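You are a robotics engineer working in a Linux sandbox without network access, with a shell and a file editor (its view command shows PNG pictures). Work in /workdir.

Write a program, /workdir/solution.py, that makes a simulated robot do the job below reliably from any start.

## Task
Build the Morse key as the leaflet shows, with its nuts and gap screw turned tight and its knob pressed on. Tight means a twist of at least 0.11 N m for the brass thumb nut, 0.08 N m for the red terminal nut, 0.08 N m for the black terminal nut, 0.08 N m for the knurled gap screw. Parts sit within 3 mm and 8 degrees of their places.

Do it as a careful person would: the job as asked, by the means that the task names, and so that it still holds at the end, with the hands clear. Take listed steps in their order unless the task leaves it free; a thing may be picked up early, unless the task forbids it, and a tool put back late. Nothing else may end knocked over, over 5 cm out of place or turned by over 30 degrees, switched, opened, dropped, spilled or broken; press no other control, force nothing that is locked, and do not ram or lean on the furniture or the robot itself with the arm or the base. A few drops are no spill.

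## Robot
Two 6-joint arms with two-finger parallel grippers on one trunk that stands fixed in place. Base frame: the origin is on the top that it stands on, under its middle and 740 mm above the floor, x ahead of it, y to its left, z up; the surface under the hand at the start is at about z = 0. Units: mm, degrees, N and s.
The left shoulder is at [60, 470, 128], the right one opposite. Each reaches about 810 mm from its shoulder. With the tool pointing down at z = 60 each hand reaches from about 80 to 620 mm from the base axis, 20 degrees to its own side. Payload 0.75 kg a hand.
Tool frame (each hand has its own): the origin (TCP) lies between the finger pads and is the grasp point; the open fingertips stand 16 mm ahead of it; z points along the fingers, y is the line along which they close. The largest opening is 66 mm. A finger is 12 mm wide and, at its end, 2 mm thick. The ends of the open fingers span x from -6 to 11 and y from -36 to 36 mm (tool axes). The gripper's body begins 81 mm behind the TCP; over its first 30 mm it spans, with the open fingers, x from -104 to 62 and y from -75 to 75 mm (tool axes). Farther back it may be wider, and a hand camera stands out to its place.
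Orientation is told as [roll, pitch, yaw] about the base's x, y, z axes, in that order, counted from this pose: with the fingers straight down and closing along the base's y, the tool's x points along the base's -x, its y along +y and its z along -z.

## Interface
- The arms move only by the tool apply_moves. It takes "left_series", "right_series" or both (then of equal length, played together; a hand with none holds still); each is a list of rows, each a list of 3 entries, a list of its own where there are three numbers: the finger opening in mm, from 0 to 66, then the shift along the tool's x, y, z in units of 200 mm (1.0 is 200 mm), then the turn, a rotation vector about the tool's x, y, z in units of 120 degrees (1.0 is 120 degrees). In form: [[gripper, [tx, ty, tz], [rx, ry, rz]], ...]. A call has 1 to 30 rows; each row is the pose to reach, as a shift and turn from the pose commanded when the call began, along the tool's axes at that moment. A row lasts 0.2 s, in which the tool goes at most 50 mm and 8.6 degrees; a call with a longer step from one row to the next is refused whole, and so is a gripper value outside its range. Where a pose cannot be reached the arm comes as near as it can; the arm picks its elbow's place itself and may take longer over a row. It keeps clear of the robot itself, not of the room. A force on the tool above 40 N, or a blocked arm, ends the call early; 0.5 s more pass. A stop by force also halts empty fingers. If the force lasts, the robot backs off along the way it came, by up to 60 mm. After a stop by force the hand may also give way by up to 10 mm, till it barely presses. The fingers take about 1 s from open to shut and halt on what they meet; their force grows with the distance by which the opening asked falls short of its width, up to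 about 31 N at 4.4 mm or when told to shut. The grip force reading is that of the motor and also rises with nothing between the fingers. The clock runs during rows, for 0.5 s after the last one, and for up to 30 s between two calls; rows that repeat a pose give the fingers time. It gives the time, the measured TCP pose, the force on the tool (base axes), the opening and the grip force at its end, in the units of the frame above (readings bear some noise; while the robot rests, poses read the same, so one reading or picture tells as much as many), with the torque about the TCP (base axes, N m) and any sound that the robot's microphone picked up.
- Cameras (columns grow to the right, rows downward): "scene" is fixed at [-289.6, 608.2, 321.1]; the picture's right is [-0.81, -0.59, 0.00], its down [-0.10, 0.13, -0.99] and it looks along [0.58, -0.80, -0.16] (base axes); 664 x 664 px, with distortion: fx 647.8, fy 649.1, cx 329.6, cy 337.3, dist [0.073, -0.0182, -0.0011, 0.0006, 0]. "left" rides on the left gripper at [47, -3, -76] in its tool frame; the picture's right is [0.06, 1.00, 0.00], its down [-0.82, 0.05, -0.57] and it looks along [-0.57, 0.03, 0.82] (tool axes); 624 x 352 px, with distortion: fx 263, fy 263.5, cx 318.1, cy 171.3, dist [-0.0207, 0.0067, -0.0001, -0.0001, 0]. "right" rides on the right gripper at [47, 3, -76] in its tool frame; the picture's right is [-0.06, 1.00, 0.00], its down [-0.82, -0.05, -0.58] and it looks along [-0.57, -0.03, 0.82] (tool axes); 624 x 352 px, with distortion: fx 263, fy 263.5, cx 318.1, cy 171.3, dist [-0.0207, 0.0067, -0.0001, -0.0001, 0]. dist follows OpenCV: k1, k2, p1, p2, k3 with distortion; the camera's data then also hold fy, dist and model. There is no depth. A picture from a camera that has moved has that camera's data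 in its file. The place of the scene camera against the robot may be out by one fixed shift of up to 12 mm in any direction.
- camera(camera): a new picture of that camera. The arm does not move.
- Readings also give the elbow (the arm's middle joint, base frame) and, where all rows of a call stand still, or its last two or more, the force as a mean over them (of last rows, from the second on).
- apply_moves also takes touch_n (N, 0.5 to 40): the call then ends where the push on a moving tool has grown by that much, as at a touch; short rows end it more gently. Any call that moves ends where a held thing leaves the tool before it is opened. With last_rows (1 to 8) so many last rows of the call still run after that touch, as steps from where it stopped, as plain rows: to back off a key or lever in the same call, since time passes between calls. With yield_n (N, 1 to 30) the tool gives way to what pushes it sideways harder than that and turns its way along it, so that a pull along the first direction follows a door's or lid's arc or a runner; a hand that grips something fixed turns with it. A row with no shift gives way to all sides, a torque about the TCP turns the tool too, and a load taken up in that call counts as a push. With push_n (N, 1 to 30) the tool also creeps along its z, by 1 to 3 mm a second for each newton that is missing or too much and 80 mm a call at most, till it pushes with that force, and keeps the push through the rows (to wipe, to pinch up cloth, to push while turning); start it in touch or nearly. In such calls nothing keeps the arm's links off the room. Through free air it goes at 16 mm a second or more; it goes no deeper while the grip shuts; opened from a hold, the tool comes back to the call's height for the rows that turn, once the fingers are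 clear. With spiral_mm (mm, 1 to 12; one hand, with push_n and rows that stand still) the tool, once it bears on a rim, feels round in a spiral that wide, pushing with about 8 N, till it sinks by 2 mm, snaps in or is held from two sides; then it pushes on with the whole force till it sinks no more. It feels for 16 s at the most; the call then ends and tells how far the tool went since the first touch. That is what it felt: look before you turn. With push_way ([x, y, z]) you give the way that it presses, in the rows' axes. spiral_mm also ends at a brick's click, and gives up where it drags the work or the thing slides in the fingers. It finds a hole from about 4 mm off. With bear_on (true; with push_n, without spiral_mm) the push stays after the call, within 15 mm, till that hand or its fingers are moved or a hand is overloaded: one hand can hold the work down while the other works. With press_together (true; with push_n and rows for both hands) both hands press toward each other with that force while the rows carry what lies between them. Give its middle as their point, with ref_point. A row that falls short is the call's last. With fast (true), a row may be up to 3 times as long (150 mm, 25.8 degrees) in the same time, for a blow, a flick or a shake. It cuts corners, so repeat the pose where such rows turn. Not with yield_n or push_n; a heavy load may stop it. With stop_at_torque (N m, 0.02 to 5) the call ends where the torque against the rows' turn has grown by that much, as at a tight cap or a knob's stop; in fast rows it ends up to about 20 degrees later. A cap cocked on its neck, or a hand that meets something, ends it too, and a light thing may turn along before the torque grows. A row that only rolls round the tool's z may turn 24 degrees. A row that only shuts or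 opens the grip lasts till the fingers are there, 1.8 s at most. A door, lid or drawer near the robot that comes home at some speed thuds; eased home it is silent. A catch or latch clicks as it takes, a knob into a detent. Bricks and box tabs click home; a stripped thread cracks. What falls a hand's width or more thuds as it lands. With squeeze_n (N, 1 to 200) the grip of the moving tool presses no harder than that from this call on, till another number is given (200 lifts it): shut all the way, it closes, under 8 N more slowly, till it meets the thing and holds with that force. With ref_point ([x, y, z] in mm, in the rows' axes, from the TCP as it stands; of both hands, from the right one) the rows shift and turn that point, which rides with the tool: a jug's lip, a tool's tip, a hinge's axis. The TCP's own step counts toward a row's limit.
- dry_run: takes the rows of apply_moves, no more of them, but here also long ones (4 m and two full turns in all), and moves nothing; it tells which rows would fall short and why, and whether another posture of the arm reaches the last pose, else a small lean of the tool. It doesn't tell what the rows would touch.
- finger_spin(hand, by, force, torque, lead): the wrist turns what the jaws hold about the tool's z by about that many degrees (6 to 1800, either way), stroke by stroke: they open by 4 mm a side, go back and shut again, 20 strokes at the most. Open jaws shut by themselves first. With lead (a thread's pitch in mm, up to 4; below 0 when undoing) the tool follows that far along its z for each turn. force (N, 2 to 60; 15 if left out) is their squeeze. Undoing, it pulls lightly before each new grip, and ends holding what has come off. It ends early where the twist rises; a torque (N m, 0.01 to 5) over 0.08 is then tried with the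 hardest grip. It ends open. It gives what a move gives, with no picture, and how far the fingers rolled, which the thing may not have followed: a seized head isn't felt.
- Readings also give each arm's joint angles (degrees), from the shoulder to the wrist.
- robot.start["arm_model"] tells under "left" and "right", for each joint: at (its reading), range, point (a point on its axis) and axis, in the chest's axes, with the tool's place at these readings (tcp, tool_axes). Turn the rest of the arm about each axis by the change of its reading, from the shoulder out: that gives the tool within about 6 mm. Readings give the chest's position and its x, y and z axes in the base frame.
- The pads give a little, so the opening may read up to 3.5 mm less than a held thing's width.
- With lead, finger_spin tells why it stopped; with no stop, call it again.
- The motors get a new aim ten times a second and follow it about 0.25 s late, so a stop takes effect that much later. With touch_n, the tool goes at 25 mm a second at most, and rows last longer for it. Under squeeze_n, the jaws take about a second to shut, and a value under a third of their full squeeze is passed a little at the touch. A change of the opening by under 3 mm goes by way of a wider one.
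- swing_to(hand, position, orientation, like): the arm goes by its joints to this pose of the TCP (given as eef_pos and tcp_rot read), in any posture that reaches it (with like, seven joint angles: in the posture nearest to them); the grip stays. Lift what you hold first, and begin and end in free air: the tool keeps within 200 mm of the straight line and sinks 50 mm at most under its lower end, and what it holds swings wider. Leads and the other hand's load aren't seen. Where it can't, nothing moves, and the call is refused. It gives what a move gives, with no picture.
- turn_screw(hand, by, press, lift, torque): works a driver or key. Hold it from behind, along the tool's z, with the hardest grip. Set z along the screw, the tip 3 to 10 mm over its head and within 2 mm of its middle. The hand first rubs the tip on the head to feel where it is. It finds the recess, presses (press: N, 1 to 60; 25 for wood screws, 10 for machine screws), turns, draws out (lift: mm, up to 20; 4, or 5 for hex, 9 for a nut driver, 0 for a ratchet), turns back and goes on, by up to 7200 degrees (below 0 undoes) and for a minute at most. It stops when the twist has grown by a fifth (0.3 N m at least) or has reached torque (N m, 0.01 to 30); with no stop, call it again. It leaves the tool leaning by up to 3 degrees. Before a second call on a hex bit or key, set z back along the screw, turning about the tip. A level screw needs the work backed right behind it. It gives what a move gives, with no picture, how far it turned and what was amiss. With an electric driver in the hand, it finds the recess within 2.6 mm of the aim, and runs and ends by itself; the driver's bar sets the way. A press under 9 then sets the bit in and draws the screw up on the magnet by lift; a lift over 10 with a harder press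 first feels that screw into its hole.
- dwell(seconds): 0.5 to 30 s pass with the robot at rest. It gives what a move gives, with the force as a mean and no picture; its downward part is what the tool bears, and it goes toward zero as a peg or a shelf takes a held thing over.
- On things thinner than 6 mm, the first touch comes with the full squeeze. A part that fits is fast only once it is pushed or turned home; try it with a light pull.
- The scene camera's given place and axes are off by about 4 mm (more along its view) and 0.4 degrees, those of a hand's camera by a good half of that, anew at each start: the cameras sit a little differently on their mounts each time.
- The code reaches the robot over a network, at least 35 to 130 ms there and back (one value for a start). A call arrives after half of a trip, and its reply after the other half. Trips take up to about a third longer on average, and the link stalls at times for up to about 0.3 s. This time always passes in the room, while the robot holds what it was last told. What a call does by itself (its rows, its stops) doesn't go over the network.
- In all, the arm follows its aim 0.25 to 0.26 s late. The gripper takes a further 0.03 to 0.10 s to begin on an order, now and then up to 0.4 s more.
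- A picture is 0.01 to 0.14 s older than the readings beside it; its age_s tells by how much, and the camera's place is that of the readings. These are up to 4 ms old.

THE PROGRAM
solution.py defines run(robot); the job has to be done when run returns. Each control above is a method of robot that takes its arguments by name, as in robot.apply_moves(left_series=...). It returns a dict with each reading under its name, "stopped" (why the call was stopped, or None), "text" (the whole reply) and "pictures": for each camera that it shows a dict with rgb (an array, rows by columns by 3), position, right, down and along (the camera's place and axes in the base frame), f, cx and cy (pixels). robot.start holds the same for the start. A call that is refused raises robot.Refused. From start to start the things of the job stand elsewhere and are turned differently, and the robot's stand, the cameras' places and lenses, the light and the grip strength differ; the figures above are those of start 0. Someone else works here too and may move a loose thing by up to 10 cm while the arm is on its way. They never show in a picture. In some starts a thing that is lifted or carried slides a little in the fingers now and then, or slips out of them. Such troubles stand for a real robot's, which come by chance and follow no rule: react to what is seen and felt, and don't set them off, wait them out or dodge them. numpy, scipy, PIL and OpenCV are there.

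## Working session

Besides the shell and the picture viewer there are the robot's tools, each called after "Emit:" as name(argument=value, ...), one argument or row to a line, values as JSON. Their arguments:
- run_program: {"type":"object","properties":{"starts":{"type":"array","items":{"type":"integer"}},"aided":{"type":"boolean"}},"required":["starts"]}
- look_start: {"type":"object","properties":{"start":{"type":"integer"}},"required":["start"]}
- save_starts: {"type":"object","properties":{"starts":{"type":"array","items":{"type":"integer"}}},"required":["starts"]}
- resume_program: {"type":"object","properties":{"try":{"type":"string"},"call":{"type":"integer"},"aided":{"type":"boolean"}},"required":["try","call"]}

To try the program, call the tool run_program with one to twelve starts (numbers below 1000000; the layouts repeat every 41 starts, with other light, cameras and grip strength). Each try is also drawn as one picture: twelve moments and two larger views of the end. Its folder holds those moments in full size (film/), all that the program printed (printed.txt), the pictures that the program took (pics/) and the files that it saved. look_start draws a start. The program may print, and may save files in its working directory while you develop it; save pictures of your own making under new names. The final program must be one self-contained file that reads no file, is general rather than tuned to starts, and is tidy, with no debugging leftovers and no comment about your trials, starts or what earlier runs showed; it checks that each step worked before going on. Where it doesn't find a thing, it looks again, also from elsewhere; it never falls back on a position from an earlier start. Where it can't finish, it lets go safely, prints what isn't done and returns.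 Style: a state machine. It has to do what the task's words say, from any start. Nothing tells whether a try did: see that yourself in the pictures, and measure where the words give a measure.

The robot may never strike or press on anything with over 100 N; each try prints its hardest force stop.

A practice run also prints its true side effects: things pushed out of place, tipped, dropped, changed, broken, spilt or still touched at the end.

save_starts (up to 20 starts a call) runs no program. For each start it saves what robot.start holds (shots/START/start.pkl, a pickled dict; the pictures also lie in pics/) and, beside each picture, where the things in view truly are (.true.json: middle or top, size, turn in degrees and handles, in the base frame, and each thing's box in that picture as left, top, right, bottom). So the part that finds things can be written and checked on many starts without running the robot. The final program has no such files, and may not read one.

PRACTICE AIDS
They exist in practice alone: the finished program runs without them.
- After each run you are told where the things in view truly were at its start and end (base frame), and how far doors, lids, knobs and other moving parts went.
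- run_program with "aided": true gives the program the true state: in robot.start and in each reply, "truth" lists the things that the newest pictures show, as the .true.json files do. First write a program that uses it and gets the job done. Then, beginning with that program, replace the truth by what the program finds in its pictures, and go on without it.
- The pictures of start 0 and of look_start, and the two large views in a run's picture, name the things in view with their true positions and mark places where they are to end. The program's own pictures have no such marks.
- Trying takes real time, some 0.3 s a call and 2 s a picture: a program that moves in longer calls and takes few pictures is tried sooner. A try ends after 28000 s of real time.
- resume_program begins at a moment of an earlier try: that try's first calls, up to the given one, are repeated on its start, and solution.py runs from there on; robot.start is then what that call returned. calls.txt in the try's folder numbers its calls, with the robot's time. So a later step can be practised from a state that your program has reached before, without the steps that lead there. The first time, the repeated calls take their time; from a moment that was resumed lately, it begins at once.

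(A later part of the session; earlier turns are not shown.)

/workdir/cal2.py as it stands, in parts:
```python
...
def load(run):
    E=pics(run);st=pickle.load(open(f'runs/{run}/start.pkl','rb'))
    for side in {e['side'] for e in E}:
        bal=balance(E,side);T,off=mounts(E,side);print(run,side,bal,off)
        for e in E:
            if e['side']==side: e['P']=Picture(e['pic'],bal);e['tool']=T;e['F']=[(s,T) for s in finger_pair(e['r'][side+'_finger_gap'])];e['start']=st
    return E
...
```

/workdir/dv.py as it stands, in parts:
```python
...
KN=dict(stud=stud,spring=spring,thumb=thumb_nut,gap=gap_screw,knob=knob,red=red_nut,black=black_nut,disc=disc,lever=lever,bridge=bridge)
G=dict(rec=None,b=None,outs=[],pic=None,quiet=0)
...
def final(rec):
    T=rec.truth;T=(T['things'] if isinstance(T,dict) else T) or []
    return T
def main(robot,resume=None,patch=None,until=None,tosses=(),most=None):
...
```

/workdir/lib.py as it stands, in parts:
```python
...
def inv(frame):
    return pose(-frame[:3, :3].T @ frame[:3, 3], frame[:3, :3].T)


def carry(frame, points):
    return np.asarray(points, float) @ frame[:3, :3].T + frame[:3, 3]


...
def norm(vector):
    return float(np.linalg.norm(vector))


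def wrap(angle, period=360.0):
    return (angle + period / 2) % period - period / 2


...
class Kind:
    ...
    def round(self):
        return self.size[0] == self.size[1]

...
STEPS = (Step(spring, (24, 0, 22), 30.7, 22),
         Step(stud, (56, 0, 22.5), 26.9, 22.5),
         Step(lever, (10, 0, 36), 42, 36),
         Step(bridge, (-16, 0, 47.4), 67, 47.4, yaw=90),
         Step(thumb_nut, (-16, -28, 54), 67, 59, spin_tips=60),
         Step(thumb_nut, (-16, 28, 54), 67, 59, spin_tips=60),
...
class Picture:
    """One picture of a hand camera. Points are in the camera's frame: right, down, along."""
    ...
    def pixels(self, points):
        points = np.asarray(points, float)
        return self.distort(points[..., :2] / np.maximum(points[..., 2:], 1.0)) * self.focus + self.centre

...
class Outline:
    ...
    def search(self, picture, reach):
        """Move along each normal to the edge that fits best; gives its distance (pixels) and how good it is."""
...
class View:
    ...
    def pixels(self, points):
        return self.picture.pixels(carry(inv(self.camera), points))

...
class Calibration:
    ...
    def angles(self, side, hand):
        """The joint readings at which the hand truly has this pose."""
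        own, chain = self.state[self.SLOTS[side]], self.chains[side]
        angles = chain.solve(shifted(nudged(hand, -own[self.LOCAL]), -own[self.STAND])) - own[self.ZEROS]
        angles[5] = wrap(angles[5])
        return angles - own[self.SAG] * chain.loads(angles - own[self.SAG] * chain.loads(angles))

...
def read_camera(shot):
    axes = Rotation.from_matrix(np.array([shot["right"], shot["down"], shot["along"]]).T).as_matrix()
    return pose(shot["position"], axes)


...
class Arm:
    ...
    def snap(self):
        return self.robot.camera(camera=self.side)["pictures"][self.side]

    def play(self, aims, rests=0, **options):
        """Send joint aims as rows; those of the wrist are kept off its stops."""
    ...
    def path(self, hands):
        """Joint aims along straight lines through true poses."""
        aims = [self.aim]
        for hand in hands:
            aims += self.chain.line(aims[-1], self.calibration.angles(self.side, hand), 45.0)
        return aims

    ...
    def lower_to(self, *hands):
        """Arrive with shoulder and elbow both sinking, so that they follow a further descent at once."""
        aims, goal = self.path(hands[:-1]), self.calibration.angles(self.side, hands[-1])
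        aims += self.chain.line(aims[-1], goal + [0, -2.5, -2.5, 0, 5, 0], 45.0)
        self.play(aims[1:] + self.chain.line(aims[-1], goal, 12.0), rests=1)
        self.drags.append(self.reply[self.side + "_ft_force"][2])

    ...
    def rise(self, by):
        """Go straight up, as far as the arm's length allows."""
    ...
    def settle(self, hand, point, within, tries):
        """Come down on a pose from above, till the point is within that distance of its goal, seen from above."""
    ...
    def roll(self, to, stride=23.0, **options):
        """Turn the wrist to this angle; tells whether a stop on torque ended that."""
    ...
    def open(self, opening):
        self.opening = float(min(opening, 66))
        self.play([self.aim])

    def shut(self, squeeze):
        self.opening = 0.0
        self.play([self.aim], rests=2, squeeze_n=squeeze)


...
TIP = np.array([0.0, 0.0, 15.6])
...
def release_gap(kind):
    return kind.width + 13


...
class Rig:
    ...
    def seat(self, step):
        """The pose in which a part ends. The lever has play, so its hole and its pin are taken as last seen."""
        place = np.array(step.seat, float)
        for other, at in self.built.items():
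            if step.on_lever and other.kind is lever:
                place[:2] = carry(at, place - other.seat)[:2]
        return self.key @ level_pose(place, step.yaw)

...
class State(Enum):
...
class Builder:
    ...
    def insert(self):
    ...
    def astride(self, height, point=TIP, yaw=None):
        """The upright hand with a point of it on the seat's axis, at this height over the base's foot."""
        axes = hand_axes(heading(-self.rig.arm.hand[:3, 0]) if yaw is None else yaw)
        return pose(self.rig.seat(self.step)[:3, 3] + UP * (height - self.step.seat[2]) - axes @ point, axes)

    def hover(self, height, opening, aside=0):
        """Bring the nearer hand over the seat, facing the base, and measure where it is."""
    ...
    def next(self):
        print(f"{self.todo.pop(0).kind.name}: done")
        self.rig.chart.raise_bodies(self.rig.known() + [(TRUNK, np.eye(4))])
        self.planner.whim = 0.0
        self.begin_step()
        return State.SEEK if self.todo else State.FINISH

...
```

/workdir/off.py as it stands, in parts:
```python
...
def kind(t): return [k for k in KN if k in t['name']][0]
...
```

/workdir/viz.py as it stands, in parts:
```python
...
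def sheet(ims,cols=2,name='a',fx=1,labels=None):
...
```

View /workdir/pics/a.png

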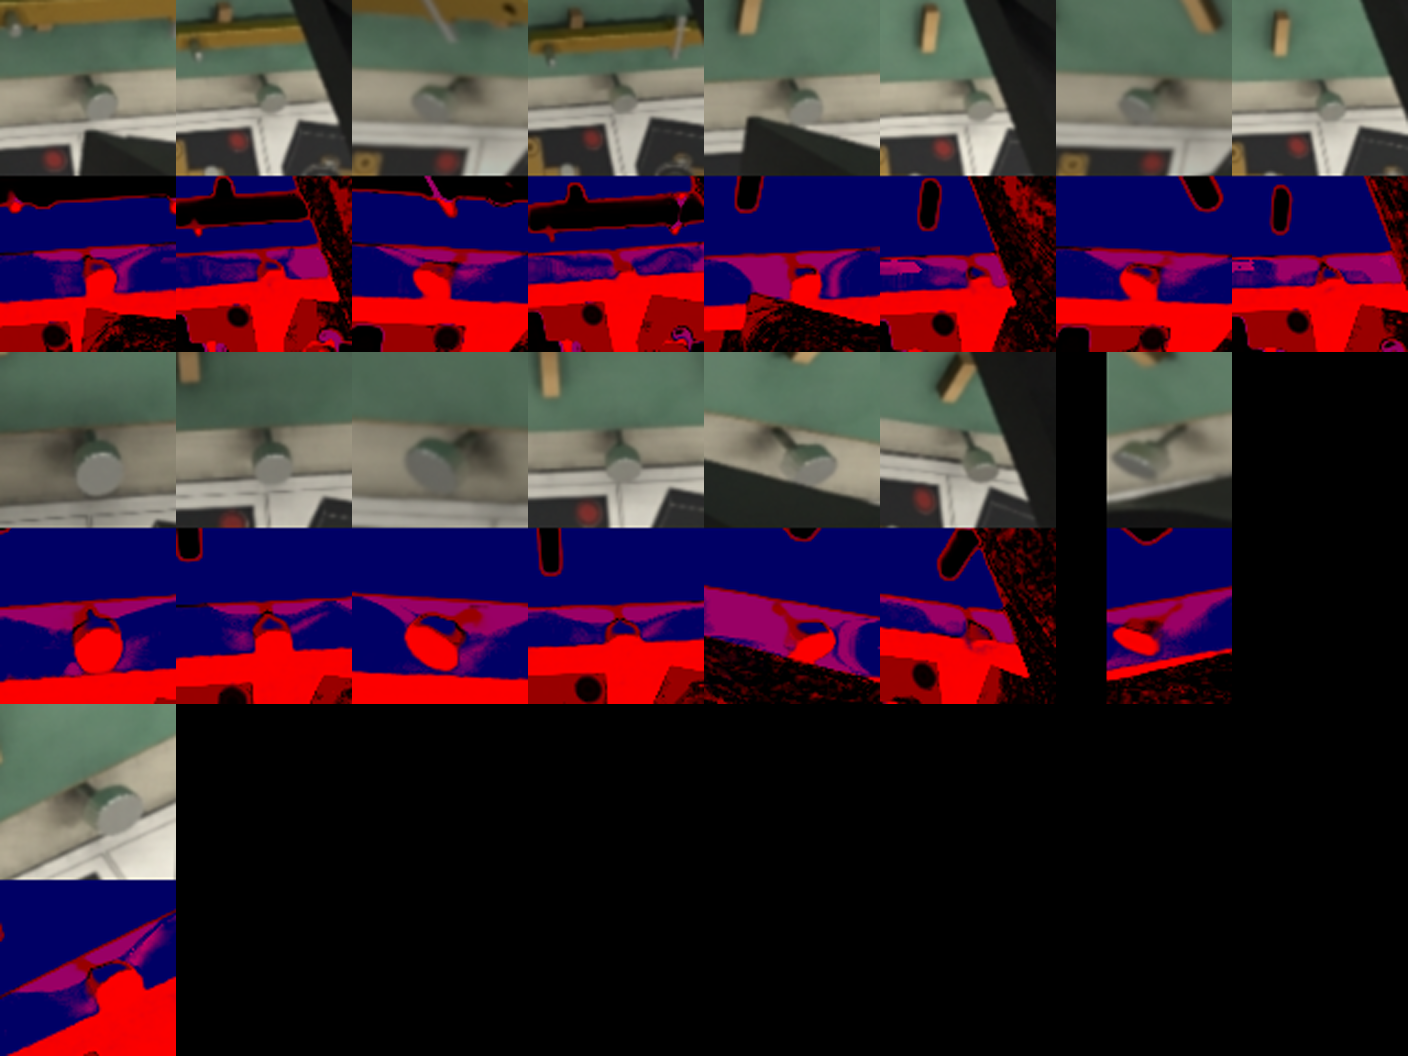

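```bash
cd /workdir; export OMP_NUM_THREADS=1 OPENBLAS_NUM_THREADS=1; cat > st.py <<'E'
"the ring and the pin in the last near picture before the lever is fetched"
import glob,json,sys,viz
from lib import *
ims=[];lab=[]
for d in sorted(glob.glob(f'runs/{sys.argv[1]}_*')):
    near=None
    for f in sorted(glob.glob(d+'/pics/*.json'),key=lambda f:int(f.split('/')[-1].split('_')[0]))[23:]:
        j=json.load(open(f));cam=read_camera(j);tip=carry(cam,[0,-14,101])
        if tip[2]>125: continue
        if norm(tip[:2]-[349,-116])<16: near=f,j,cam
        elif near and norm(tip[:2]-[484,-64])<30: break
    f,j,cam=near;rgb=cv2.imread(f[:-4]+'png')[...,::-1];p=Picture(dict(j,rgb=rgb)).pixels(carry(inv(cam),[349,-104,38])).astype(int)
    ims.append(np.pad(rgb,((70,70),(70,70),(0,0)))[p[1]:p[1]+140,p[0]:p[0]+140]);lab.append(d[14:]+' '+f.split('/')[-1][:3])
viz.sheet(ims,5,fx=2.1,labels=lab,name='stud')
E
python3 st.py 043 2>&1 | tail -3; ls -la pics/stud.png
```

```text
-rw-r--r-- 1 agent agent 814986 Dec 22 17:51 pics/stud.png
```

View /workdir/pics/stud.png

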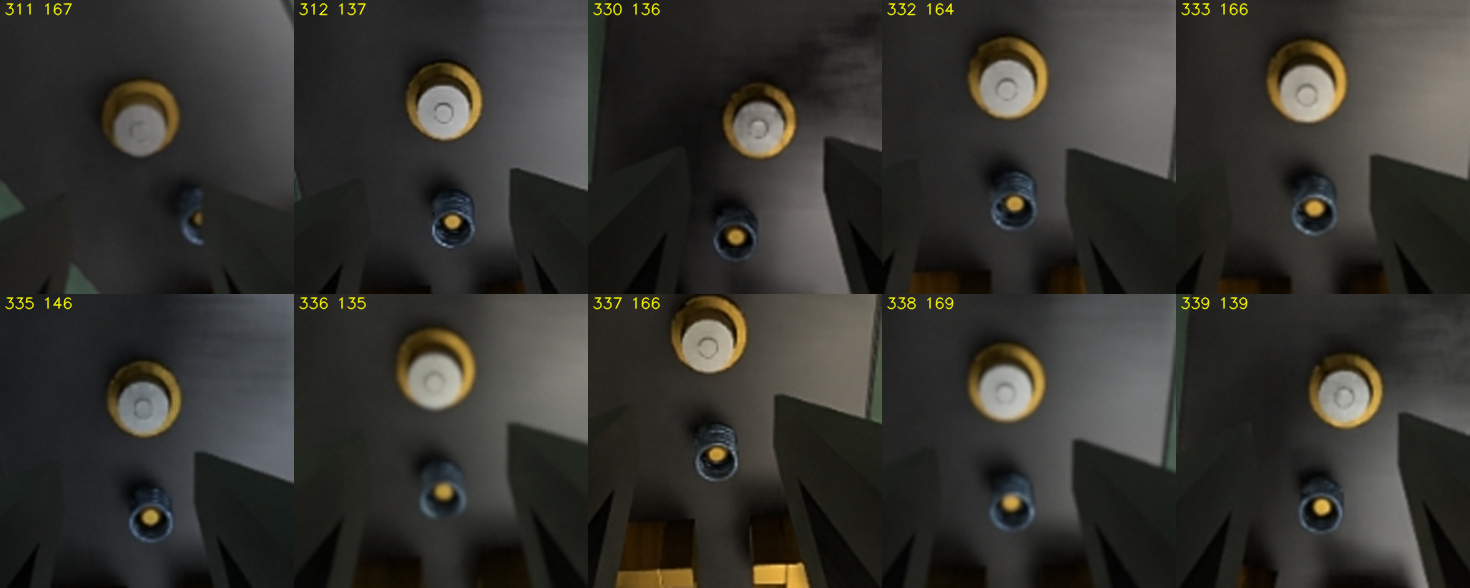

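```bash
cd /workdir; N=$(ls runs/042_start310/ck_*.pkl | sed 's/.*ck_//;s/.pkl//' | sort -n | tail -1); echo last ck $N; tail -12 runs/042_start310/log.txt | cut -c1-140; cat > tq.py <<'E'
"measure the twist at which each tightened part turns on"
import dv
from lib import *
def measure(b,state):
    rig=b.rig;keep=b.todo
    def yaw(step):
        rig.arm.snap();T=[t for t in dv.final(dv.G['rec']) if any(k in t['name'] and K is step.kind for k,K in dv.KN.items()) and 'morse' not in t['name']]
        return min(T,key=lambda t:norm(np.array(t['centre'][:2])-rig.seat(step)[:2,3]))['yaw'] if T else np.nan
    for i in (4,5,6,9,10):
        step=STEPS[i];b.todo=[step];op=release_gap(step.kind);arm=b.hover(step.spin_tips+40,op);arm.roll(-30)
        arm.lower_to(b.astride(step.spin_tips+14));arm.settle(b.astride(step.spin_tips+3),TIP,1.0,4);arm.settle(b.astride(step.spin_tips),TIP,.7,5)
        def tick():
            arm.play([arm.aim+[0,0,0,0,0,1.0]],rests=3);return -arm.reply[arm.side+'_wrist_torque'][2]
        free=[tick() for _ in range(9)];print('TQ',step.kind.name,'free',np.round(free,2).tolist())
        arm.shut(200);y0=yaw(step);a0=arm.angles[5];rows=[]
        for k in range(26):
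            t=tick();y=wrap(y0-yaw(step));rows.append(f'{t:.2f}/{arm.angles[5]-a0:.1f}/{y:.0f}')
            if y>=5 or t>0.36: break
        print('TQ   gap',arm.gap,'torque/wrist/nut',' '.join(rows));arm.play([np.append(arm.aim[:5],arm.angles[5])]);arm.open(op);arm.rise(50)
    b.todo=keep;return State.DONE
E
cat > solution.py <<E
import sys;sys.path.insert(0,'/workdir')
import dv,tq
def run(robot): dv.main(robot,resume=('042_start310',$N),patch=tq.measure)
E
cat solution.py
```

```text
last ck 984
  [978] settle x2 miss [0.7 0.1 0.6] P-9 lead -9 tilt 0.8 l67
  [979] shut gap 16.8
  [981] roll 0.15 stop True at -23 gap 16.8 Tz -0.18 tips [-84.6 -31.   32.2]
[984] t=1386 red terminal nut: CHECK
  [985] base q0.33 n694 [1.5 1.3 1. ] 
  lever q0.26 n109 [ 9.8  0.2 35.9] [ 0.2 -0.4  0.7]
  [985] seen s12 q0.74 d [-1.1  0.5 -0.2 -0.5 -0.3] c [316.5  19.8  44.7] tilt 1 key [-84.5 -33.1  27.3] true [317.0, 25.0, 46.0] z0 37.0 ti
  [985] seen s17 q0.63 d [-7.   3.4  7.4  7.4 14.9] c [312.8  21.6  51.9] tilt 17 key [-87.4 -39.   34.9] true [317.0, 25.0, 46.0] z0 37.0 t
[985] t=1386 red terminal nut: NEXT
red terminal nut: done
[985] t=1386 -: FINISH
The Morse key is built.
import sys;sys.path.insert(0,'/workdir')
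import dv,tq
def run(robot): dv.main(robot,resume=('042_start310',984),patch=tq.measure)
```

Emit:
resume_program(
  try="042_start310",
  call=984,
  aided=true,
)

```text
start 310: the program ran to its end; ended at 1682 s after 318 calls; force stops 0; side effects: none; picture: runs/044_start310/film.png
truly, at the start (base frame, mm): contact stud middle [355.0, 63.0, 16.0], turned 7.0 degrees; coil spring middle [336.0, 99.0, 16.0], turned -68.0 degrees; key lever middle [484.0, -64.0, 32.0], turned -90.0 degrees; bearing bridge middle [419.0, 126.0, 22.0], turned -90.0 degrees; finger disc middle [444.0, -239.0, 21.0], turned -90.0 degrees; brass thumb nut middle [202.0, -110.0, 9.0], turned -93.0 degrees; brass thumb nut middle [275.0, 26.0, 16.0], turned 114.0 degrees; knurled gap screw middle [180.0, -51.0, 16.0], turned -134.0 degrees; key knob middle [428.0, -325.0, 23.0], turned -113.0 degrees; red terminal nut middle [242.0, -189.0, 18.0], turned 61.0 degrees; black terminal nut middle [488.0, -244.0, 18.0], turned 94.0 degrees; key base middle [349.0, -60.0, 43.0], turned -90.0 degrees; green work board middle [374.0, -64.0, 14.0], turned -90.0 degrees; green t-shirt middle [329.0, -518.0, 42.0]; morse key leaflet middle [659.0, -44.0, 133.0], turned -87.0 degrees; orange t-shirt middle [278.0, 398.0, 51.0]
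truly, at the end (base frame, mm): contact stud middle [350.0, -115.0, 38.0], turned 3.0 degrees; coil spring middle [350.0, -83.0, 38.0], turned -38.0 degrees; key lever middle [349.0, -69.0, 58.0], turned -90.0 degrees; bearing bridge middle [350.0, -43.0, 60.0], turned 0.0 degrees; finger disc middle [349.0, -130.0, 57.0], turned 163.0 degrees; brass thumb nut middle [378.0, -44.0, 70.0], turned -23.0 degrees; brass thumb nut middle [322.0, -44.0, 70.0], turned -129.0 degrees; knurled gap screw middle [349.0, -8.0, 55.0], turned -108.0 degrees; key knob middle [349.0, -130.0, 73.0], turned -30.0 degrees; red terminal nut middle [318.0, 25.0, 46.0], turned -32.0 degrees; black terminal nut middle [382.0, 24.0, 46.0], turned 120.0 degrees; key base middle [350.0, -60.0, 43.0], turned -90.0 degrees; green work board middle [375.0, -64.0, 14.0], turned -90.0 degrees; green t-shirt middle [329.0, -518.0, 42.0]; morse key leaflet middle [659.0, -44.0, 133.0], turned -87.0 degrees; orange t-shirt middle [278.0, 398.0, 51.0]
left 1
```

```bash
cd /workdir; cp keep/sol_043.py solution.py; grep "TQ\|##\|Trace" runs/044_start310/log.txt | cut -c1-420
```

```text
TQ brass thumb nut free [-0.06, -0.08, -0.02, -0.08, -0.06, 0.02, -0.01, -0.05, -0.0]
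TQ   gap 16.7 torque/wrist/nut -0.03/0.7/0 -0.13/1.3/0 -0.15/2.0/0 -0.14/3.1/1 -0.18/3.7/1 -0.18/4.6/2 -0.22/5.9/3 -0.20/6.9/4 -0.16/7.8/5
TQ brass thumb nut free [-0.05, 0.03, -0.02, -0.02, -0.04, -0.0, 0.04, 0.01, -0.01]
TQ   gap 17.6 torque/wrist/nut -0.17/0.2/0 -0.14/0.8/1 -0.16/1.8/1 -0.20/2.6/2 -0.16/3.8/3 -0.12/5.3/3 -0.18/5.9/3 -0.17/7.0/4 -0.10/7.9/4 -0.19/8.9/5
TQ gap screw free [-0.0, 0.03, -0.02, -0.05, -0.04, 0.06, -0.01, -0.04, -0.0]
TQ   gap 16.4 torque/wrist/nut -0.11/0.5/0 -0.12/1.1/0 -0.09/2.4/0 -0.13/3.2/0 -0.13/4.5/0 -0.06/5.2/0 -0.15/6.4/0 -0.13/7.1/0 -0.17/7.8/0 -0.13/9.0/0 -0.26/9.5/0 -0.30/10.3/0 -0.32/11.2/0 -0.34/12.3/0 -0.28/13.7/0 -0.30/14.4/0 -0.25/15.5/0 -0.30/16.1/0 -0.26/17.3/0 -0.28/18.5/0 -0.30/19.2/0 -0.29/20.6/0 -0.25/21.5/0 -0.25/22.5/0 -0.26/23.6/0 -0.24/24.8/0
TQ black terminal nut free [-0.05, -0.06, -0.0, -0.07, -0.03, -0.04, -0.02, -0.0, -0.02]
TQ   gap 16.6 torque/wrist/nut 0.05/0.8/0 -0.02/1.8/0 -0.02/2.1/0 -0.11/2.6/0 -0.12/3.3/0 -0.20/4.3/1 -0.22/4.9/1 -0.27/5.9/1 -0.37/6.6/1 -0.37/7.2/1 -0.34/8.3/1 -0.41/8.9/1 -0.33/10.3/1 -0.44/10.7/1 -0.46/11.7/1 -0.43/12.8/1 -0.37/14.0/1 -0.43/15.0/1 -0.37/16.1/1 -0.40/17.3/1 -0.36/18.1/1 -0.32/19.0/1 -0.33/20.4/1 -0.33/21.4/1 -0.39/22.4/1 -0.31/23.5/1
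TQ red terminal nut free [-0.04, -0.0, -0.0, -0.04, -0.03, 0.01, -0.04, -0.0, -0.03]
TQ   gap 16.1 torque/wrist/nut -0.09/0.2/0 -0.11/1.2/0 -0.10/2.6/0 -0.12/3.0/0 -0.10/4.4/0 -0.07/5.8/0 -0.12/6.6/0 -0.05/7.6/0 -0.07/8.8/0 -0.06/9.5/0 -0.02/10.7/0 -0.02/12.2/0 0.01/13.0/0 -0.06/13.7/0 -0.07/14.5/0 -0.14/15.0/0 -0.16/15.9/0 -0.27/16.6/0 -0.26/17.4/0 -0.31/18.2/0 -0.35/19.0/0 -0.35/19.7/0 -0.41/20.5/0 -0.34/21.8/0 -0.40/22.6/0 -0.38/23.3/0
```

```bash
cd /workdir; cat >> tq.py <<'E'
def curve(b,state):
    rig=b.rig;keep=b.todo
    def yaw(step):
        T=[t for t in dv.final(dv.G['rec']) if any(k in t['name'] and K is step.kind for k,K in dv.KN.items()) and 'morse' not in t['name']]
        return min(T,key=lambda t:norm(np.array(t['centre'][:2])-rig.seat(step)[:2,3]))['yaw'] if T else np.nan
    def base(): return next((t['yaw'] for t in dv.final(dv.G['rec']) if t['name']=='key base'),0)
    for i in (4,5,10):
        step=STEPS[i];b.todo=[step];op=release_gap(step.kind);arm=b.hover(step.spin_tips+40,op);arm.roll(-30)
        arm.lower_to(b.astride(step.spin_tips+14));arm.settle(b.astride(step.spin_tips+3),TIP,1.0,4);arm.settle(b.astride(step.spin_tips),TIP,.7,5)
        def tick(by):
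            T=[]
            for k in range(4): arm.play([arm.aim+[0,0,0,0,0,by/4]]);T.append(arm.reply[arm.side+'_wrist_torque'][2])
            return np.mean(T)
        print('TQ',step.kind.name,'free',np.round([tick(d) for d in (4,4,4,-4,-4,-4)],3).tolist())
        arm.shut(200);arm.snap();y0=yaw(step);a0=arm.angles[5]
        for by,n in ((4,22),(-4,22)):
            rows=[];ys=[]
            for k in range(n):
                t=tick(by);arm.snap();y=wrap(y0-yaw(step));rows.append(f'{t:.2f}/{arm.angles[5]-a0:.0f}/{y:.0f}');ys.append(y)
                if len(ys)>5 and ys[-1]==ys[-5] and abs(t)>.2: break
            print('TQ  ',by,'base',base(),'torque/wrist/nut',' '.join(rows))
        arm.play([np.append(arm.aim[:5],arm.angles[5])]);arm.open(op);arm.rise(50)
    b.todo=keep;return State.DONE
E
cat > solution.py <<E
import sys;sys.path.insert(0,'/workdir')
import dv,tq
def run(robot): dv.main(robot,resume=('042_start310',984),patch=tq.curve)
E
```

```text
(no output)
```

Emit:
resume_program(
  try="042_start310",
  call=984,
  aided=true,
)

```text
start 310: the program ran to its end; ended at 1669 s after 419 calls; force stops 0; side effects: key nut0 is still touched; picture: runs/045_start310/film.png
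truly, at the start (base frame, mm): contact stud middle [355.0, 63.0, 16.0], turned 7.0 degrees; coil spring middle [336.0, 99.0, 16.0], turned -68.0 degrees; key lever middle [484.0, -64.0, 32.0], turned -90.0 degrees; bearing bridge middle [419.0, 126.0, 22.0], turned -90.0 degrees; finger disc middle [444.0, -239.0, 21.0], turned -90.0 degrees; brass thumb nut middle [202.0, -110.0, 9.0], turned -93.0 degrees; brass thumb nut middle [275.0, 26.0, 16.0], turned 114.0 degrees; knurled gap screw middle [180.0, -51.0, 16.0], turned -134.0 degrees; key knob middle [428.0, -325.0, 23.0], turned -113.0 degrees; red terminal nut middle [242.0, -189.0, 18.0], turned 61.0 degrees; black terminal nut middle [488.0, -244.0, 18.0], turned 94.0 degrees; key base middle [349.0, -60.0, 43.0], turned -90.0 degrees; green work board middle [374.0, -64.0, 14.0], turned -90.0 degrees; green t-shirt middle [329.0, -518.0, 42.0]; morse key leaflet middle [659.0, -44.0, 133.0], turned -87.0 degrees; orange t-shirt middle [278.0, 398.0, 51.0]
truly, at the end (base frame, mm): contact stud middle [353.0, -110.0, 38.0], turned 3.0 degrees; coil spring middle [354.0, -78.0, 38.0], turned -38.0 degrees; key lever middle [354.0, -64.0, 58.0], turned -91.0 degrees; bearing bridge middle [354.0, -38.0, 60.0], turned -1.0 degrees; finger disc middle [353.0, -124.0, 57.0], turned 162.0 degrees; brass thumb nut middle [382.0, -39.0, 70.0], turned -52.0 degrees; brass thumb nut middle [326.0, -38.0, 70.0], turned -116.0 degrees; knurled gap screw middle [355.0, -3.0, 55.0], turned -108.0 degrees; key knob middle [353.0, -125.0, 73.0], turned -31.0 degrees; red terminal nut middle [323.0, 30.0, 46.0], turned -32.0 degrees; black terminal nut middle [387.0, 29.0, 46.0], turned 119.0 degrees; key base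 middle [354.0, -55.0, 43.0], turned -91.0 degrees; green work board middle [376.0, -61.0, 14.0], turned -90.0 degrees; orange t-shirt middle [278.0, 398.0, 51.0]; morse key leaflet middle [659.0, -44.0, 133.0], turned -87.0 degrees; folded blue t-shirt middle [582.0, 387.0, 29.0], turned -89.0 degrees
Traceback (most recent call last):
  File "/workdir/dv.py", line 144, in main
    if patch: state=patch(b,state) or state
                    ~~~~~^^^^^^^^^
  File "/workdir/tq.py", line 39, in curve
    t=tick(by);arm.snap();y=wrap(y0-yaw(step));rows.append(f'{t:.2f}/{arm.angles[5]-a0:.0f}/{y:.0f}');ys.append(y)
  File "/workdir/tq.py", line 32, in tick
    for k in range(4): arm.play([arm.aim+[0,0,0,0,0,by/4]]);T.append(arm.reply[arm.side+'_wrist_torque'][2])
                       ~~~~~~~~^^^^^^^^^^^^^^^^^^^^^^^^^^^^
  File "/workdir/lib.py", line 1260, in play
    raise Halted(reply["stopped"] or "out of reach")
lib.Halted: stopped in row 1 (right hand): the held thing left the tool; the commanded pose is now the measured one
left 1
```

```bash
cd /workdir; cp keep/sol_043.py solution.py; grep "TQ\|##\|Trace" runs/045_start310/log.txt | cut -c1-420
```

```text
TQ brass thumb nut free [0.013, 0.007, 0.073, -0.005, -0.02, -0.02]
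TQ   4 base -90.0 torque/wrist/nut -0.03/4/0 0.07/7/0 0.13/11/2 0.12/14/5 0.16/19/9 0.11/23/13 0.15/27/17 0.16/31/21 0.15/34/24 0.16/38/28 0.14/42/32 0.14/46/36 0.20/50/39 0.22/54/42 0.28/57/44 0.25/62/48 0.40/65/49 0.40/69/49 0.35/74/50 0.29/78/50 0.21/83/50 0.27/86/50
TQ   -4 base -90.0 torque/wrist/nut 0.03/85/50 -0.17/81/46 -0.17/77/42 -0.26/74/41 -0.47/71/39 -0.28/66/38 -0.17/61/37 -0.20/57/37 -0.25/53/36 -0.27/50/35 -0.27/45/34 -0.32/41/30 -0.13/37/27 -0.14/33/23 -0.11/29/19 -0.10/24/15 -0.12/21/12 -0.11/17/8 -0.11/12/4 -0.12/8/0 -0.11/5/-4 -0.12/1/-8
TQ brass thumb nut free [-0.01, 0.01, -0.003, -0.035, -0.02, 0.0]
TQ   4 base -90.0 torque/wrist/nut 0.23/2/2 0.26/6/6 0.32/10/8 0.35/14/10 0.34/18/12 0.23/22/13 0.38/26/15 0.42/29/18 0.45/33/21 0.47/37/23 0.52/41/26 0.28/47/27 0.17/51/27 0.27/54/28 0.29/58/28 0.29/63/29 0.36/65/30 0.53/69/32 0.54/73/33 0.56/76/35 0.18/85/36 -0.10/88/36
Traceback (most recent call last):
```

```bash
cd /workdir; export OMP_NUM_THREADS=1 OPENBLAS_NUM_THREADS=1; python3 - <<'E' 2>&1 | cut -c1-260 | head -60
import pickle,glob,re,numpy as np
for d in sorted(glob.glob('runs/042_*')+glob.glob('runs/038_*')):
    L=pickle.load(open(d+'/log.pkl','rb'));G={'left':[],'right':[]}
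    for n,k,r in L:
        if k.get('squeeze_n')==200:
            s='left' if 'left_series' in k else 'right';G[s].append(r[s+'_grasp_force'])
    out=[];cur=[]
    for l in open(d+'/log.txt'):
        m=re.search(r'roll (\S+) stop (\w+) at (\S+)',l)
        if m:
            a=int(m[3]);
            if m[1]=='0.08':
                if m[2]=='True': cur.append(f's{a+150}')
                elif cur: cur.append('s-')
            else: cur.append(f'T{a+30}' if m[2]=='True' else 't60')
        if ': done' in l and cur: out.append(l[:3]+' '+','.join(cur));cur=[]
    print(d[5:8],d[14:],'grip',[round(float(np.median(v))) if v else 0 for v in G.values()],' | '.join(out))
E
```

```text
038 246 grip [33, 33] bra s114,t60,s-,s-,s-,s-,s-,s117,T9 | bra s100,T5 | gap s54,T2 | bla s95,T20 | red s68,T10
038 247 grip [0, 33] bra s73,t60,s-,s-,s-,s297,t60,s187,t60,s231,T43
038 249 grip [33, 33] bra s95,T15 | bra s117,T0 | gap s52,T2 | bla s75,T40 | red s97,T2
038 259 grip [26, 26] bra s116,T0 | bra s111,T35 | gap s57,T9 | bla s68,T1 | red s71,T-1
038 260 grip [33, 33] bra s67,t60,s-,s-,s-,s60,t60,s-,s-,s-,s232,T26 | bra s97,T11 | gap s62,T16 | bla s69,T30 | red s60,T11
038 264 grip [0, 25] bra s286,t60,s-,s-,s-,s229,T7 | bra s106,T19
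038 272 grip [33, 33] bra s257,t60,s-,s-,s231,t60,s-,s-,s58,t60,s-,s-,s241,T1 | bra s198,t60,s-,s-,s-,s-,s-,s50,T8 | gap s71,T19 | bla s72,T-1 | red s78,T42
038 283 grip [33, 33] bra s113,T-2 | bra s104,T30 | gap s65,T11 | bla s72,T17 | red s57,T15
042 293 grip [33, 33] bra s144,T5 | bra s272,t60,s-,s-,s-,s270,T21 | gap s51,T1 | bla s76,T8 | red s71,T5
042 299 grip [22, 22] bra s138,T20 | bra s67,t60,s-,s-,s-,s-,s-,s-,s206,T6 | gap s60,T11 | bla s62,T16 | red s83,t60,s-,s-,s-,s-,s-,s-,s-,s125,T2
042 302 grip [33, 33] bra s98,t60,s-,s-,s-,s54,t60,s-,s289,t60,s-,s296,T19 | bra s104,T4 | gap s60,T6 | bla s75,T11 | red s62,T30
042 303 grip [26, 26] bra s77,t60,s-,s-,s-,s-,s-,s-,s121,T37 | bra s288,t60,s-,s-,s-,s270,t60,s-,s73,T0 | gap s84,T18 | bla s63,T18 | red s67,T34
042 304 grip [33, 33] bra s113,T16 | bra s82,T5 | gap s65,T21 | bla s101,T6 | red s66,T30
042 306 grip [33, 33] bra s119,T1 | bra s8,t60,s-,s-,s-,s268,t60,s-,s54,T15 | gap s69,T17 | bla s68,T6 | red s74,T10
042 307 grip [21, 21] bra s190,t60,s-,s-,s-,s-,s-,s-,s-,s61,T28 | bra s259,t60,s-,s-,s-,s-,s-,s286,T1 | gap s51,T27 | bla s100,T23 | red s125,T14
042 308 grip [28, 28] bra s146,t60,s-,s-,s-,s-,s85,T5 | bra s249,t60,s-,s291,T-1 | gap s55,T6 | bla s113,T1 | red s85,T24
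042 309 grip [33, 33] bra s122,T8 | bra s99,T6 | gap s61,T13 | bla s56,T17 | red s77,T0
042 310 grip [33, 33] bra s59,t60,s-,s-,s-,s159,T12 | bra s108,T-1 | gap s46,T4 | bla s75,T14 | red s58,T7
```

```bash
cd /workdir; ls | head -80; wc -l src/*; grep -n "def " src/70_machine.py
```

```text
__pycache__
a1.py
a2.py
a3.py
a4.py
base1.pkl
base2.pkl
build.py
cal1.py
cal2.py
cal3.py
cal_parts.py
cases.py
ck.py
collect1.py
cov.py
cs.py
dev.py
devrun.py
dv.py
e.py
ed.py
en.py
ends.py
eq.py
eq2.py
exp.py
gh.py
hs.py
id.pkl
jd.py
jl.py
keep
kin.pkl
kin.py
lg.sh
lib.py
mf.py
o.sh
off.py
ov.py
pal.pkl
pal.py
parts.pkl
pc.py
pics
plot.py
ps.py
rep.py
runs
sh.py
shots
slips.py
sm.sh
solution.py
src
st.py
start0
stirs.py
sv.py
t.py
t1.py
t10.py
t11.py
t12.py
t13.py
t14.py
t15.py
t16.py
t17.py
t18.py
t19.py
t2.py
t20.py
t21.py
t22.py
t23.py
t24.py
t25.py
    11 src/00_head.py
    96 src/10_geom.py
    74 src/20_shapes.py
    56 src/25_models.py
    73 src/27_kinds.py
    24 src/28_palette.py
   188 src/30_sight.py
   114 src/35_fit.py
   176 src/37_chart.py
   203 src/38_rest.py
   168 src/40_chain.py
   207 src/45_arm.py
   185 src/50_plan.py
   178 src/60_rig.py
   546 src/70_machine.py
  2299 total
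32:    def __init__(self, robot):
40:    def begin_step(self):
48:    def step(self):
51:    def run(self, state=State.SURVEY):
55:    def advance(self, state):
65:    def set_back(self, reason, vary=True):
71:    def resume(self):
85:    def views(self):
88:    def survey(self):
95:    def calibrate(self):
107:    def chart(self):
120:    def seek(self):
154:    def bar(self):
158:    def expect_at(self, place):
162:    def is_rejected(self, spot):
169:    def recognise(self, view, sightings):
185:    def grasp(self):
207:    def is_cornered(self, grip, opening):
213:    def pinch(self, hand):
219:    def close_on(self, grip, opening):
242:    def come_over(self, arm, hand, opening):
258:    def drag(self):
274:    def extract(self):
291:    def lose_part(self, reason, vary=True):
297:    def holding(self):
300:    def carried(self):
304:    def seen_in_hand(self, view):
312:    def let_go(self, opening):
318:    def set_down(self):
333:    def goal(self, spin, height):
338:    def height(self):
341:    def look_at_key(self, carried=()):
351:    def take_aim(self):
354:    def insert(self):
379:    def slide_on(self, spin):
395:    def press(self):
416:    def seen_seated(self):
428:    def check(self):
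458:    def astride(self, height, point=TIP, yaw=None):
463:    def hover(self, height, opening, aside=0):
472:    def tighten(self):
507:    def next(self):
514:    def recover(self):
530:    def finish(self):
545:def run(robot):
```

```bash
cd /workdir; cat src/45_arm.py | cut -c1-130
```

```text
# ------------------------------------------------------------------ arms

def read_tool(reply, side):
    axes = Rotation.from_euler("xyz", reply[side + "_tcp_rot"], degrees=True).as_matrix() @ DOWN
    return pose(reply[side + "_eef_pos"], axes)


def read_camera(shot):
    axes = Rotation.from_matrix(np.array([shot["right"], shot["down"], shot["along"]]).T).as_matrix()
    return pose(shot["position"], axes)


class Halted(Exception):
    """A move ended before its last row, or the work can't go on as planned."""


class Arm:
    """Moves one hand to true poses. Each joint trails its aim by an amount that depends on the way it last went."""

    STIFFNESS = 4.6                                 # N m for one degree between a joint and its aim
    SLACK = np.array([0, 1.4, 0.6, 0, 0, 0])        # degrees that an aim goes back before a sinking joint rises

    def __init__(self, robot, side, calibration, sounds):
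        self.robot, self.side, self.calibration, self.sounds = robot, side, calibration, sounds
        self.chain = calibration.chains[side]
        self.angles = self.chain.solve(read_tool(robot.start, side))
        self.aim = self.angles.copy()
        self.lag = np.zeros(6)
        self.adrift = False
        self.opening = 66.0
        self.balance = np.ones(3)
        self.drags = []
        self.note(robot.start)

    @property
    def hand(self):
        return self.calibration.hand(self.side, self.angles)

    @property
    def lead(self):
        """How far the aim lies below the tool."""
        return self.chain.tool(self.angles)[2, 3] - self.chain.tool(self.aim)[2, 3]

    @property
    def pressing(self):
        """How hard the hand bears down on something: the upward force beyond the friction of a free descent."""
        return self.reply[self.side + "_ft_force"][2] - (np.median(self.drags) if self.drags else 0)

    def note(self, reply):
        angles = self.chain.solve(read_tool(reply, self.side))
        self.calibration.fade(self.side, np.abs(angles - self.angles).sum())
        self.angles, self.reply, self.gap = angles, reply, reply[self.side + "_finger_gap"]
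        self.sounds += [line for line in reply.get("text", "").splitlines() if "heard" in line]
        return reply

    def snap(self):
        return self.robot.camera(camera=self.side)["pictures"][self.side]

    def play(self, aims, rests=0, **options):
        """Send joint aims as rows; those of the wrist are kept off its stops."""
        low, high = (self.chain.limits + np.outer([-90, -90, -90, 1, 1, 1], [1, -1])).T
        aims = list(np.clip(list(aims) + [aims[-1]] * rests, low, high))
        for first in range(0, len(aims), 28):
            start = self.chain.tool(self.aim)
            tools = [self.chain.tool(aim) for aim in aims[first:first + 28]]
            rows = [[self.opening, (step[:3, 3] / 200).tolist(), (turn_vector(step) / 120).tolist()]
                    for step in inv(start) @ np.array(tools)]
            reply = self.note(self.robot.apply_moves(**{self.side + "_series": rows}, **options))
            if reply["stopped"] or "out of reach" in reply["text"]:
                line = [between(a, b, share) for a, b in zip([start] + tools, tools) for share in np.linspace(0, 1, 21)]
                got = read_tool(reply, self.side)
                on_line = "row's line" in reply["text"]
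                self.aim = self.chain.solve(min(line, key=lambda tool: norm(offset(tool, got))) if on_line else got)
                self.adrift = True
                raise Halted(reply["stopped"] or "out of reach")
            self.aim = aims[first:first + 28][-1].copy()

    def path(self, hands):
        """Joint aims along straight lines through true poses."""
        aims = [self.aim]
        for hand in hands:
            aims += self.chain.line(aims[-1], self.calibration.angles(self.side, hand), 45.0)
        return aims

    def move(self, *hands):
        self.play(self.path(hands)[1:], rests=1)

    def lower_to(self, *hands):
        """Arrive with shoulder and elbow both sinking, so that they follow a further descent at once."""
        aims, goal = self.path(hands[:-1]), self.calibration.angles(self.side, hands[-1])
        aims += self.chain.line(aims[-1], goal + [0, -2.5, -2.5, 0, 5, 0], 45.0)
        self.play(aims[1:] + self.chain.line(aims[-1], goal, 12.0), rests=1)
        self.drags.append(self.reply[self.side + "_ft_force"][2])

    def over(self, hand, height):
        """The pose raised to that height, and drawn in or pushed out as far as the arm's joints ask for."""
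        hand = shifted(hand, UP * max(0.0, height - hand[2, 3]))
        inward = unit((self.chain.shoulder - hand[:3, 3]) * [1, 1, 0])
        for _ in range(60):
            _, shoulder, elbow = self.calibration.angles(self.side, hand)[:3]
            if elbow > 30 and shoulder > Chain.RECLINE:
                break
            hand = shifted(hand, inward * (4 if shoulder > Chain.RECLINE else -4))
        return hand

    def rise(self, by):
        """Go straight up, as far as the arm's length allows."""
        hand = shifted(self.calibration.hand(self.side, self.aim), UP * by)
        if self.calibration.angles(self.side, hand)[2] < 20:
            hand = self.over(hand, 0)
        aims = self.chain.line(self.aim, self.calibration.angles(self.side, hand), 12.0)
        self.play([aim - self.SLACK for aim in [self.aim] + aims], rests=1)
        if self.adrift:
            self.resync()

    def miss(self, hand, point):
        """The way from a point of the hand to where it would be if the hand had this pose."""
        return carry(hand, point) - carry(self.hand, point)

    def slopes(self, point):
        """How a point of the hand moves and the hand turns for one degree of each joint."""
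        slopes = self.chain.slopes(self.angles)
        slopes[:3] += np.cross(np.radians(slopes[3:].T), self.hand[:3, :3] @ point).T
        return slopes

    def by_wrist(self, point, change):
        """The turn of the three light wrist joints that shifts a point sideways and yaws the hand as in this change."""
        wrist = np.linalg.solve(self.slopes(point)[np.ix_([0, 1, 5], [3, 4, 5])], change[[0, 1, 5]])
        return np.concatenate([np.zeros(3), wrist])

    def step(self, change):
        self.play(self.chain.line(self.aim, self.aim + change, 5.0))

    def trim(self, hand, point, sink):
        """Sink by so much and bring a point over its goal. Shoulder and elbow would stick if they turned back."""
        turning = offset(self.hand, hand)[3:]
        turning[:2] *= 1 - 1.2 / max(norm(turning[:2]), 1.2)
        wanted = np.concatenate([0.9 * self.miss(hand, point)[:2], [-sink], 0.9 * turning])
        weights, least = np.array([1, 1, 1, 0.3, 0.3, 1]), [-np.inf, 0, 0, -np.inf, -np.inf, -np.inf]
        self.step(lsq_linear(self.slopes(point) * weights[:, None], wanted * weights, (least, np.inf), "bvls").x)

    def settle(self, hand, point, within, tries):
        """Come down on a pose from above, till the point is within that distance of its goal, seen from above."""
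        for _ in range(tries):
            miss = self.miss(hand, point)
            sink = max(0.0, -0.75 * miss[2] - 0.2) if self.pressing < 3.5 else 0.0
            if norm(miss[:2]) < within and sink < 0.6:
                break
            self.trim(hand, point, sink)
        self.lag = self.aim - self.angles

    def centring(self, hand, point, play=0.0):
        """The turn of the wrist that brings a point of the hand to within that play of its goal, seen from above."""
        aside = self.miss(hand, point) * [1, 1, 0]
        beyond = unit(aside) * max(0.0, norm(aside) - play)
        return 0.8 * self.by_wrist(point, np.concatenate([beyond, offset(self.hand, hand)[3:]]))

    def bear_down(self, hand, point, force, stride, play=0.0):
        """Sink till the point is just below its goal or presses with that force; within the play it may be guided."""
        farthest = self.lead + 16
        for _ in range(20):
            left = 2.0 - self.miss(hand, point)[2]
            if left < 0.5 or self.pressing > force or self.lead > farthest:
                return
            sinking = np.linalg.solve(self.slopes(point), [0, 0, -min(stride, left + 1), 0, 0, 0])
            self.step(self.centring(hand, point, play) + sinking)

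    def push(self, force):
        """Aim at where the hand has come to, and so far beyond that it bears straight down with this force."""
        levers = np.degrees(self.chain.slopes(self.angles)[2]) / 1000
        self.play(self.chain.line(self.aim, self.angles + self.lag - force * levers / self.STIFFNESS, 12.0))

    def stir(self, hand, point, radius):
        """Take a point of the hand once round a level circle about its goal."""
        middle = self.aim + self.centring(hand, point, 0.5)
        ways = [np.array([np.cos(angle), np.sin(angle), 0, 0, 0, 0]) for angle in np.radians(range(0, 361, 45))]
        self.play([middle + self.by_wrist(point, radius * way) for way in ways] + [middle])

    def roll(self, to, stride=23.0, **options):
        """Turn the wrist to this angle; tells whether a stop on torque ended that."""
        posture, count = self.aim[:5], int(abs(to - self.aim[5]) / stride) + 1
        try:
            self.play([np.append(posture, angle) for angle in np.linspace(self.aim[5], to, count + 1)[1:]], **options)
        except Halted as halt:
            if "torque" not in str(halt):
                raise
            self.play([np.append(posture, self.aim[5])])
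            return True
        return False

    def resync(self):
        """After a stop the commanded pose is known only roughly: set it anew, in free air."""
        tool = self.chain.tool(self.aim)
        turns = Rotation.from_matrix(tool[:3, :3] @ DOWN).as_euler("xyz", degrees=True)
        self.note(self.robot.swing_to(hand=self.side, position=tool[:3, 3].tolist(), orientation=turns.tolist(),
                                      like=self.reply[self.side + "_joint angles"]))
        self.adrift = False

    def open(self, opening):
        self.opening = float(min(opening, 66))
        self.play([self.aim])

    def shut(self, squeeze):
        self.opening = 0.0
        self.play([self.aim], rests=2, squeeze_n=squeeze)
```

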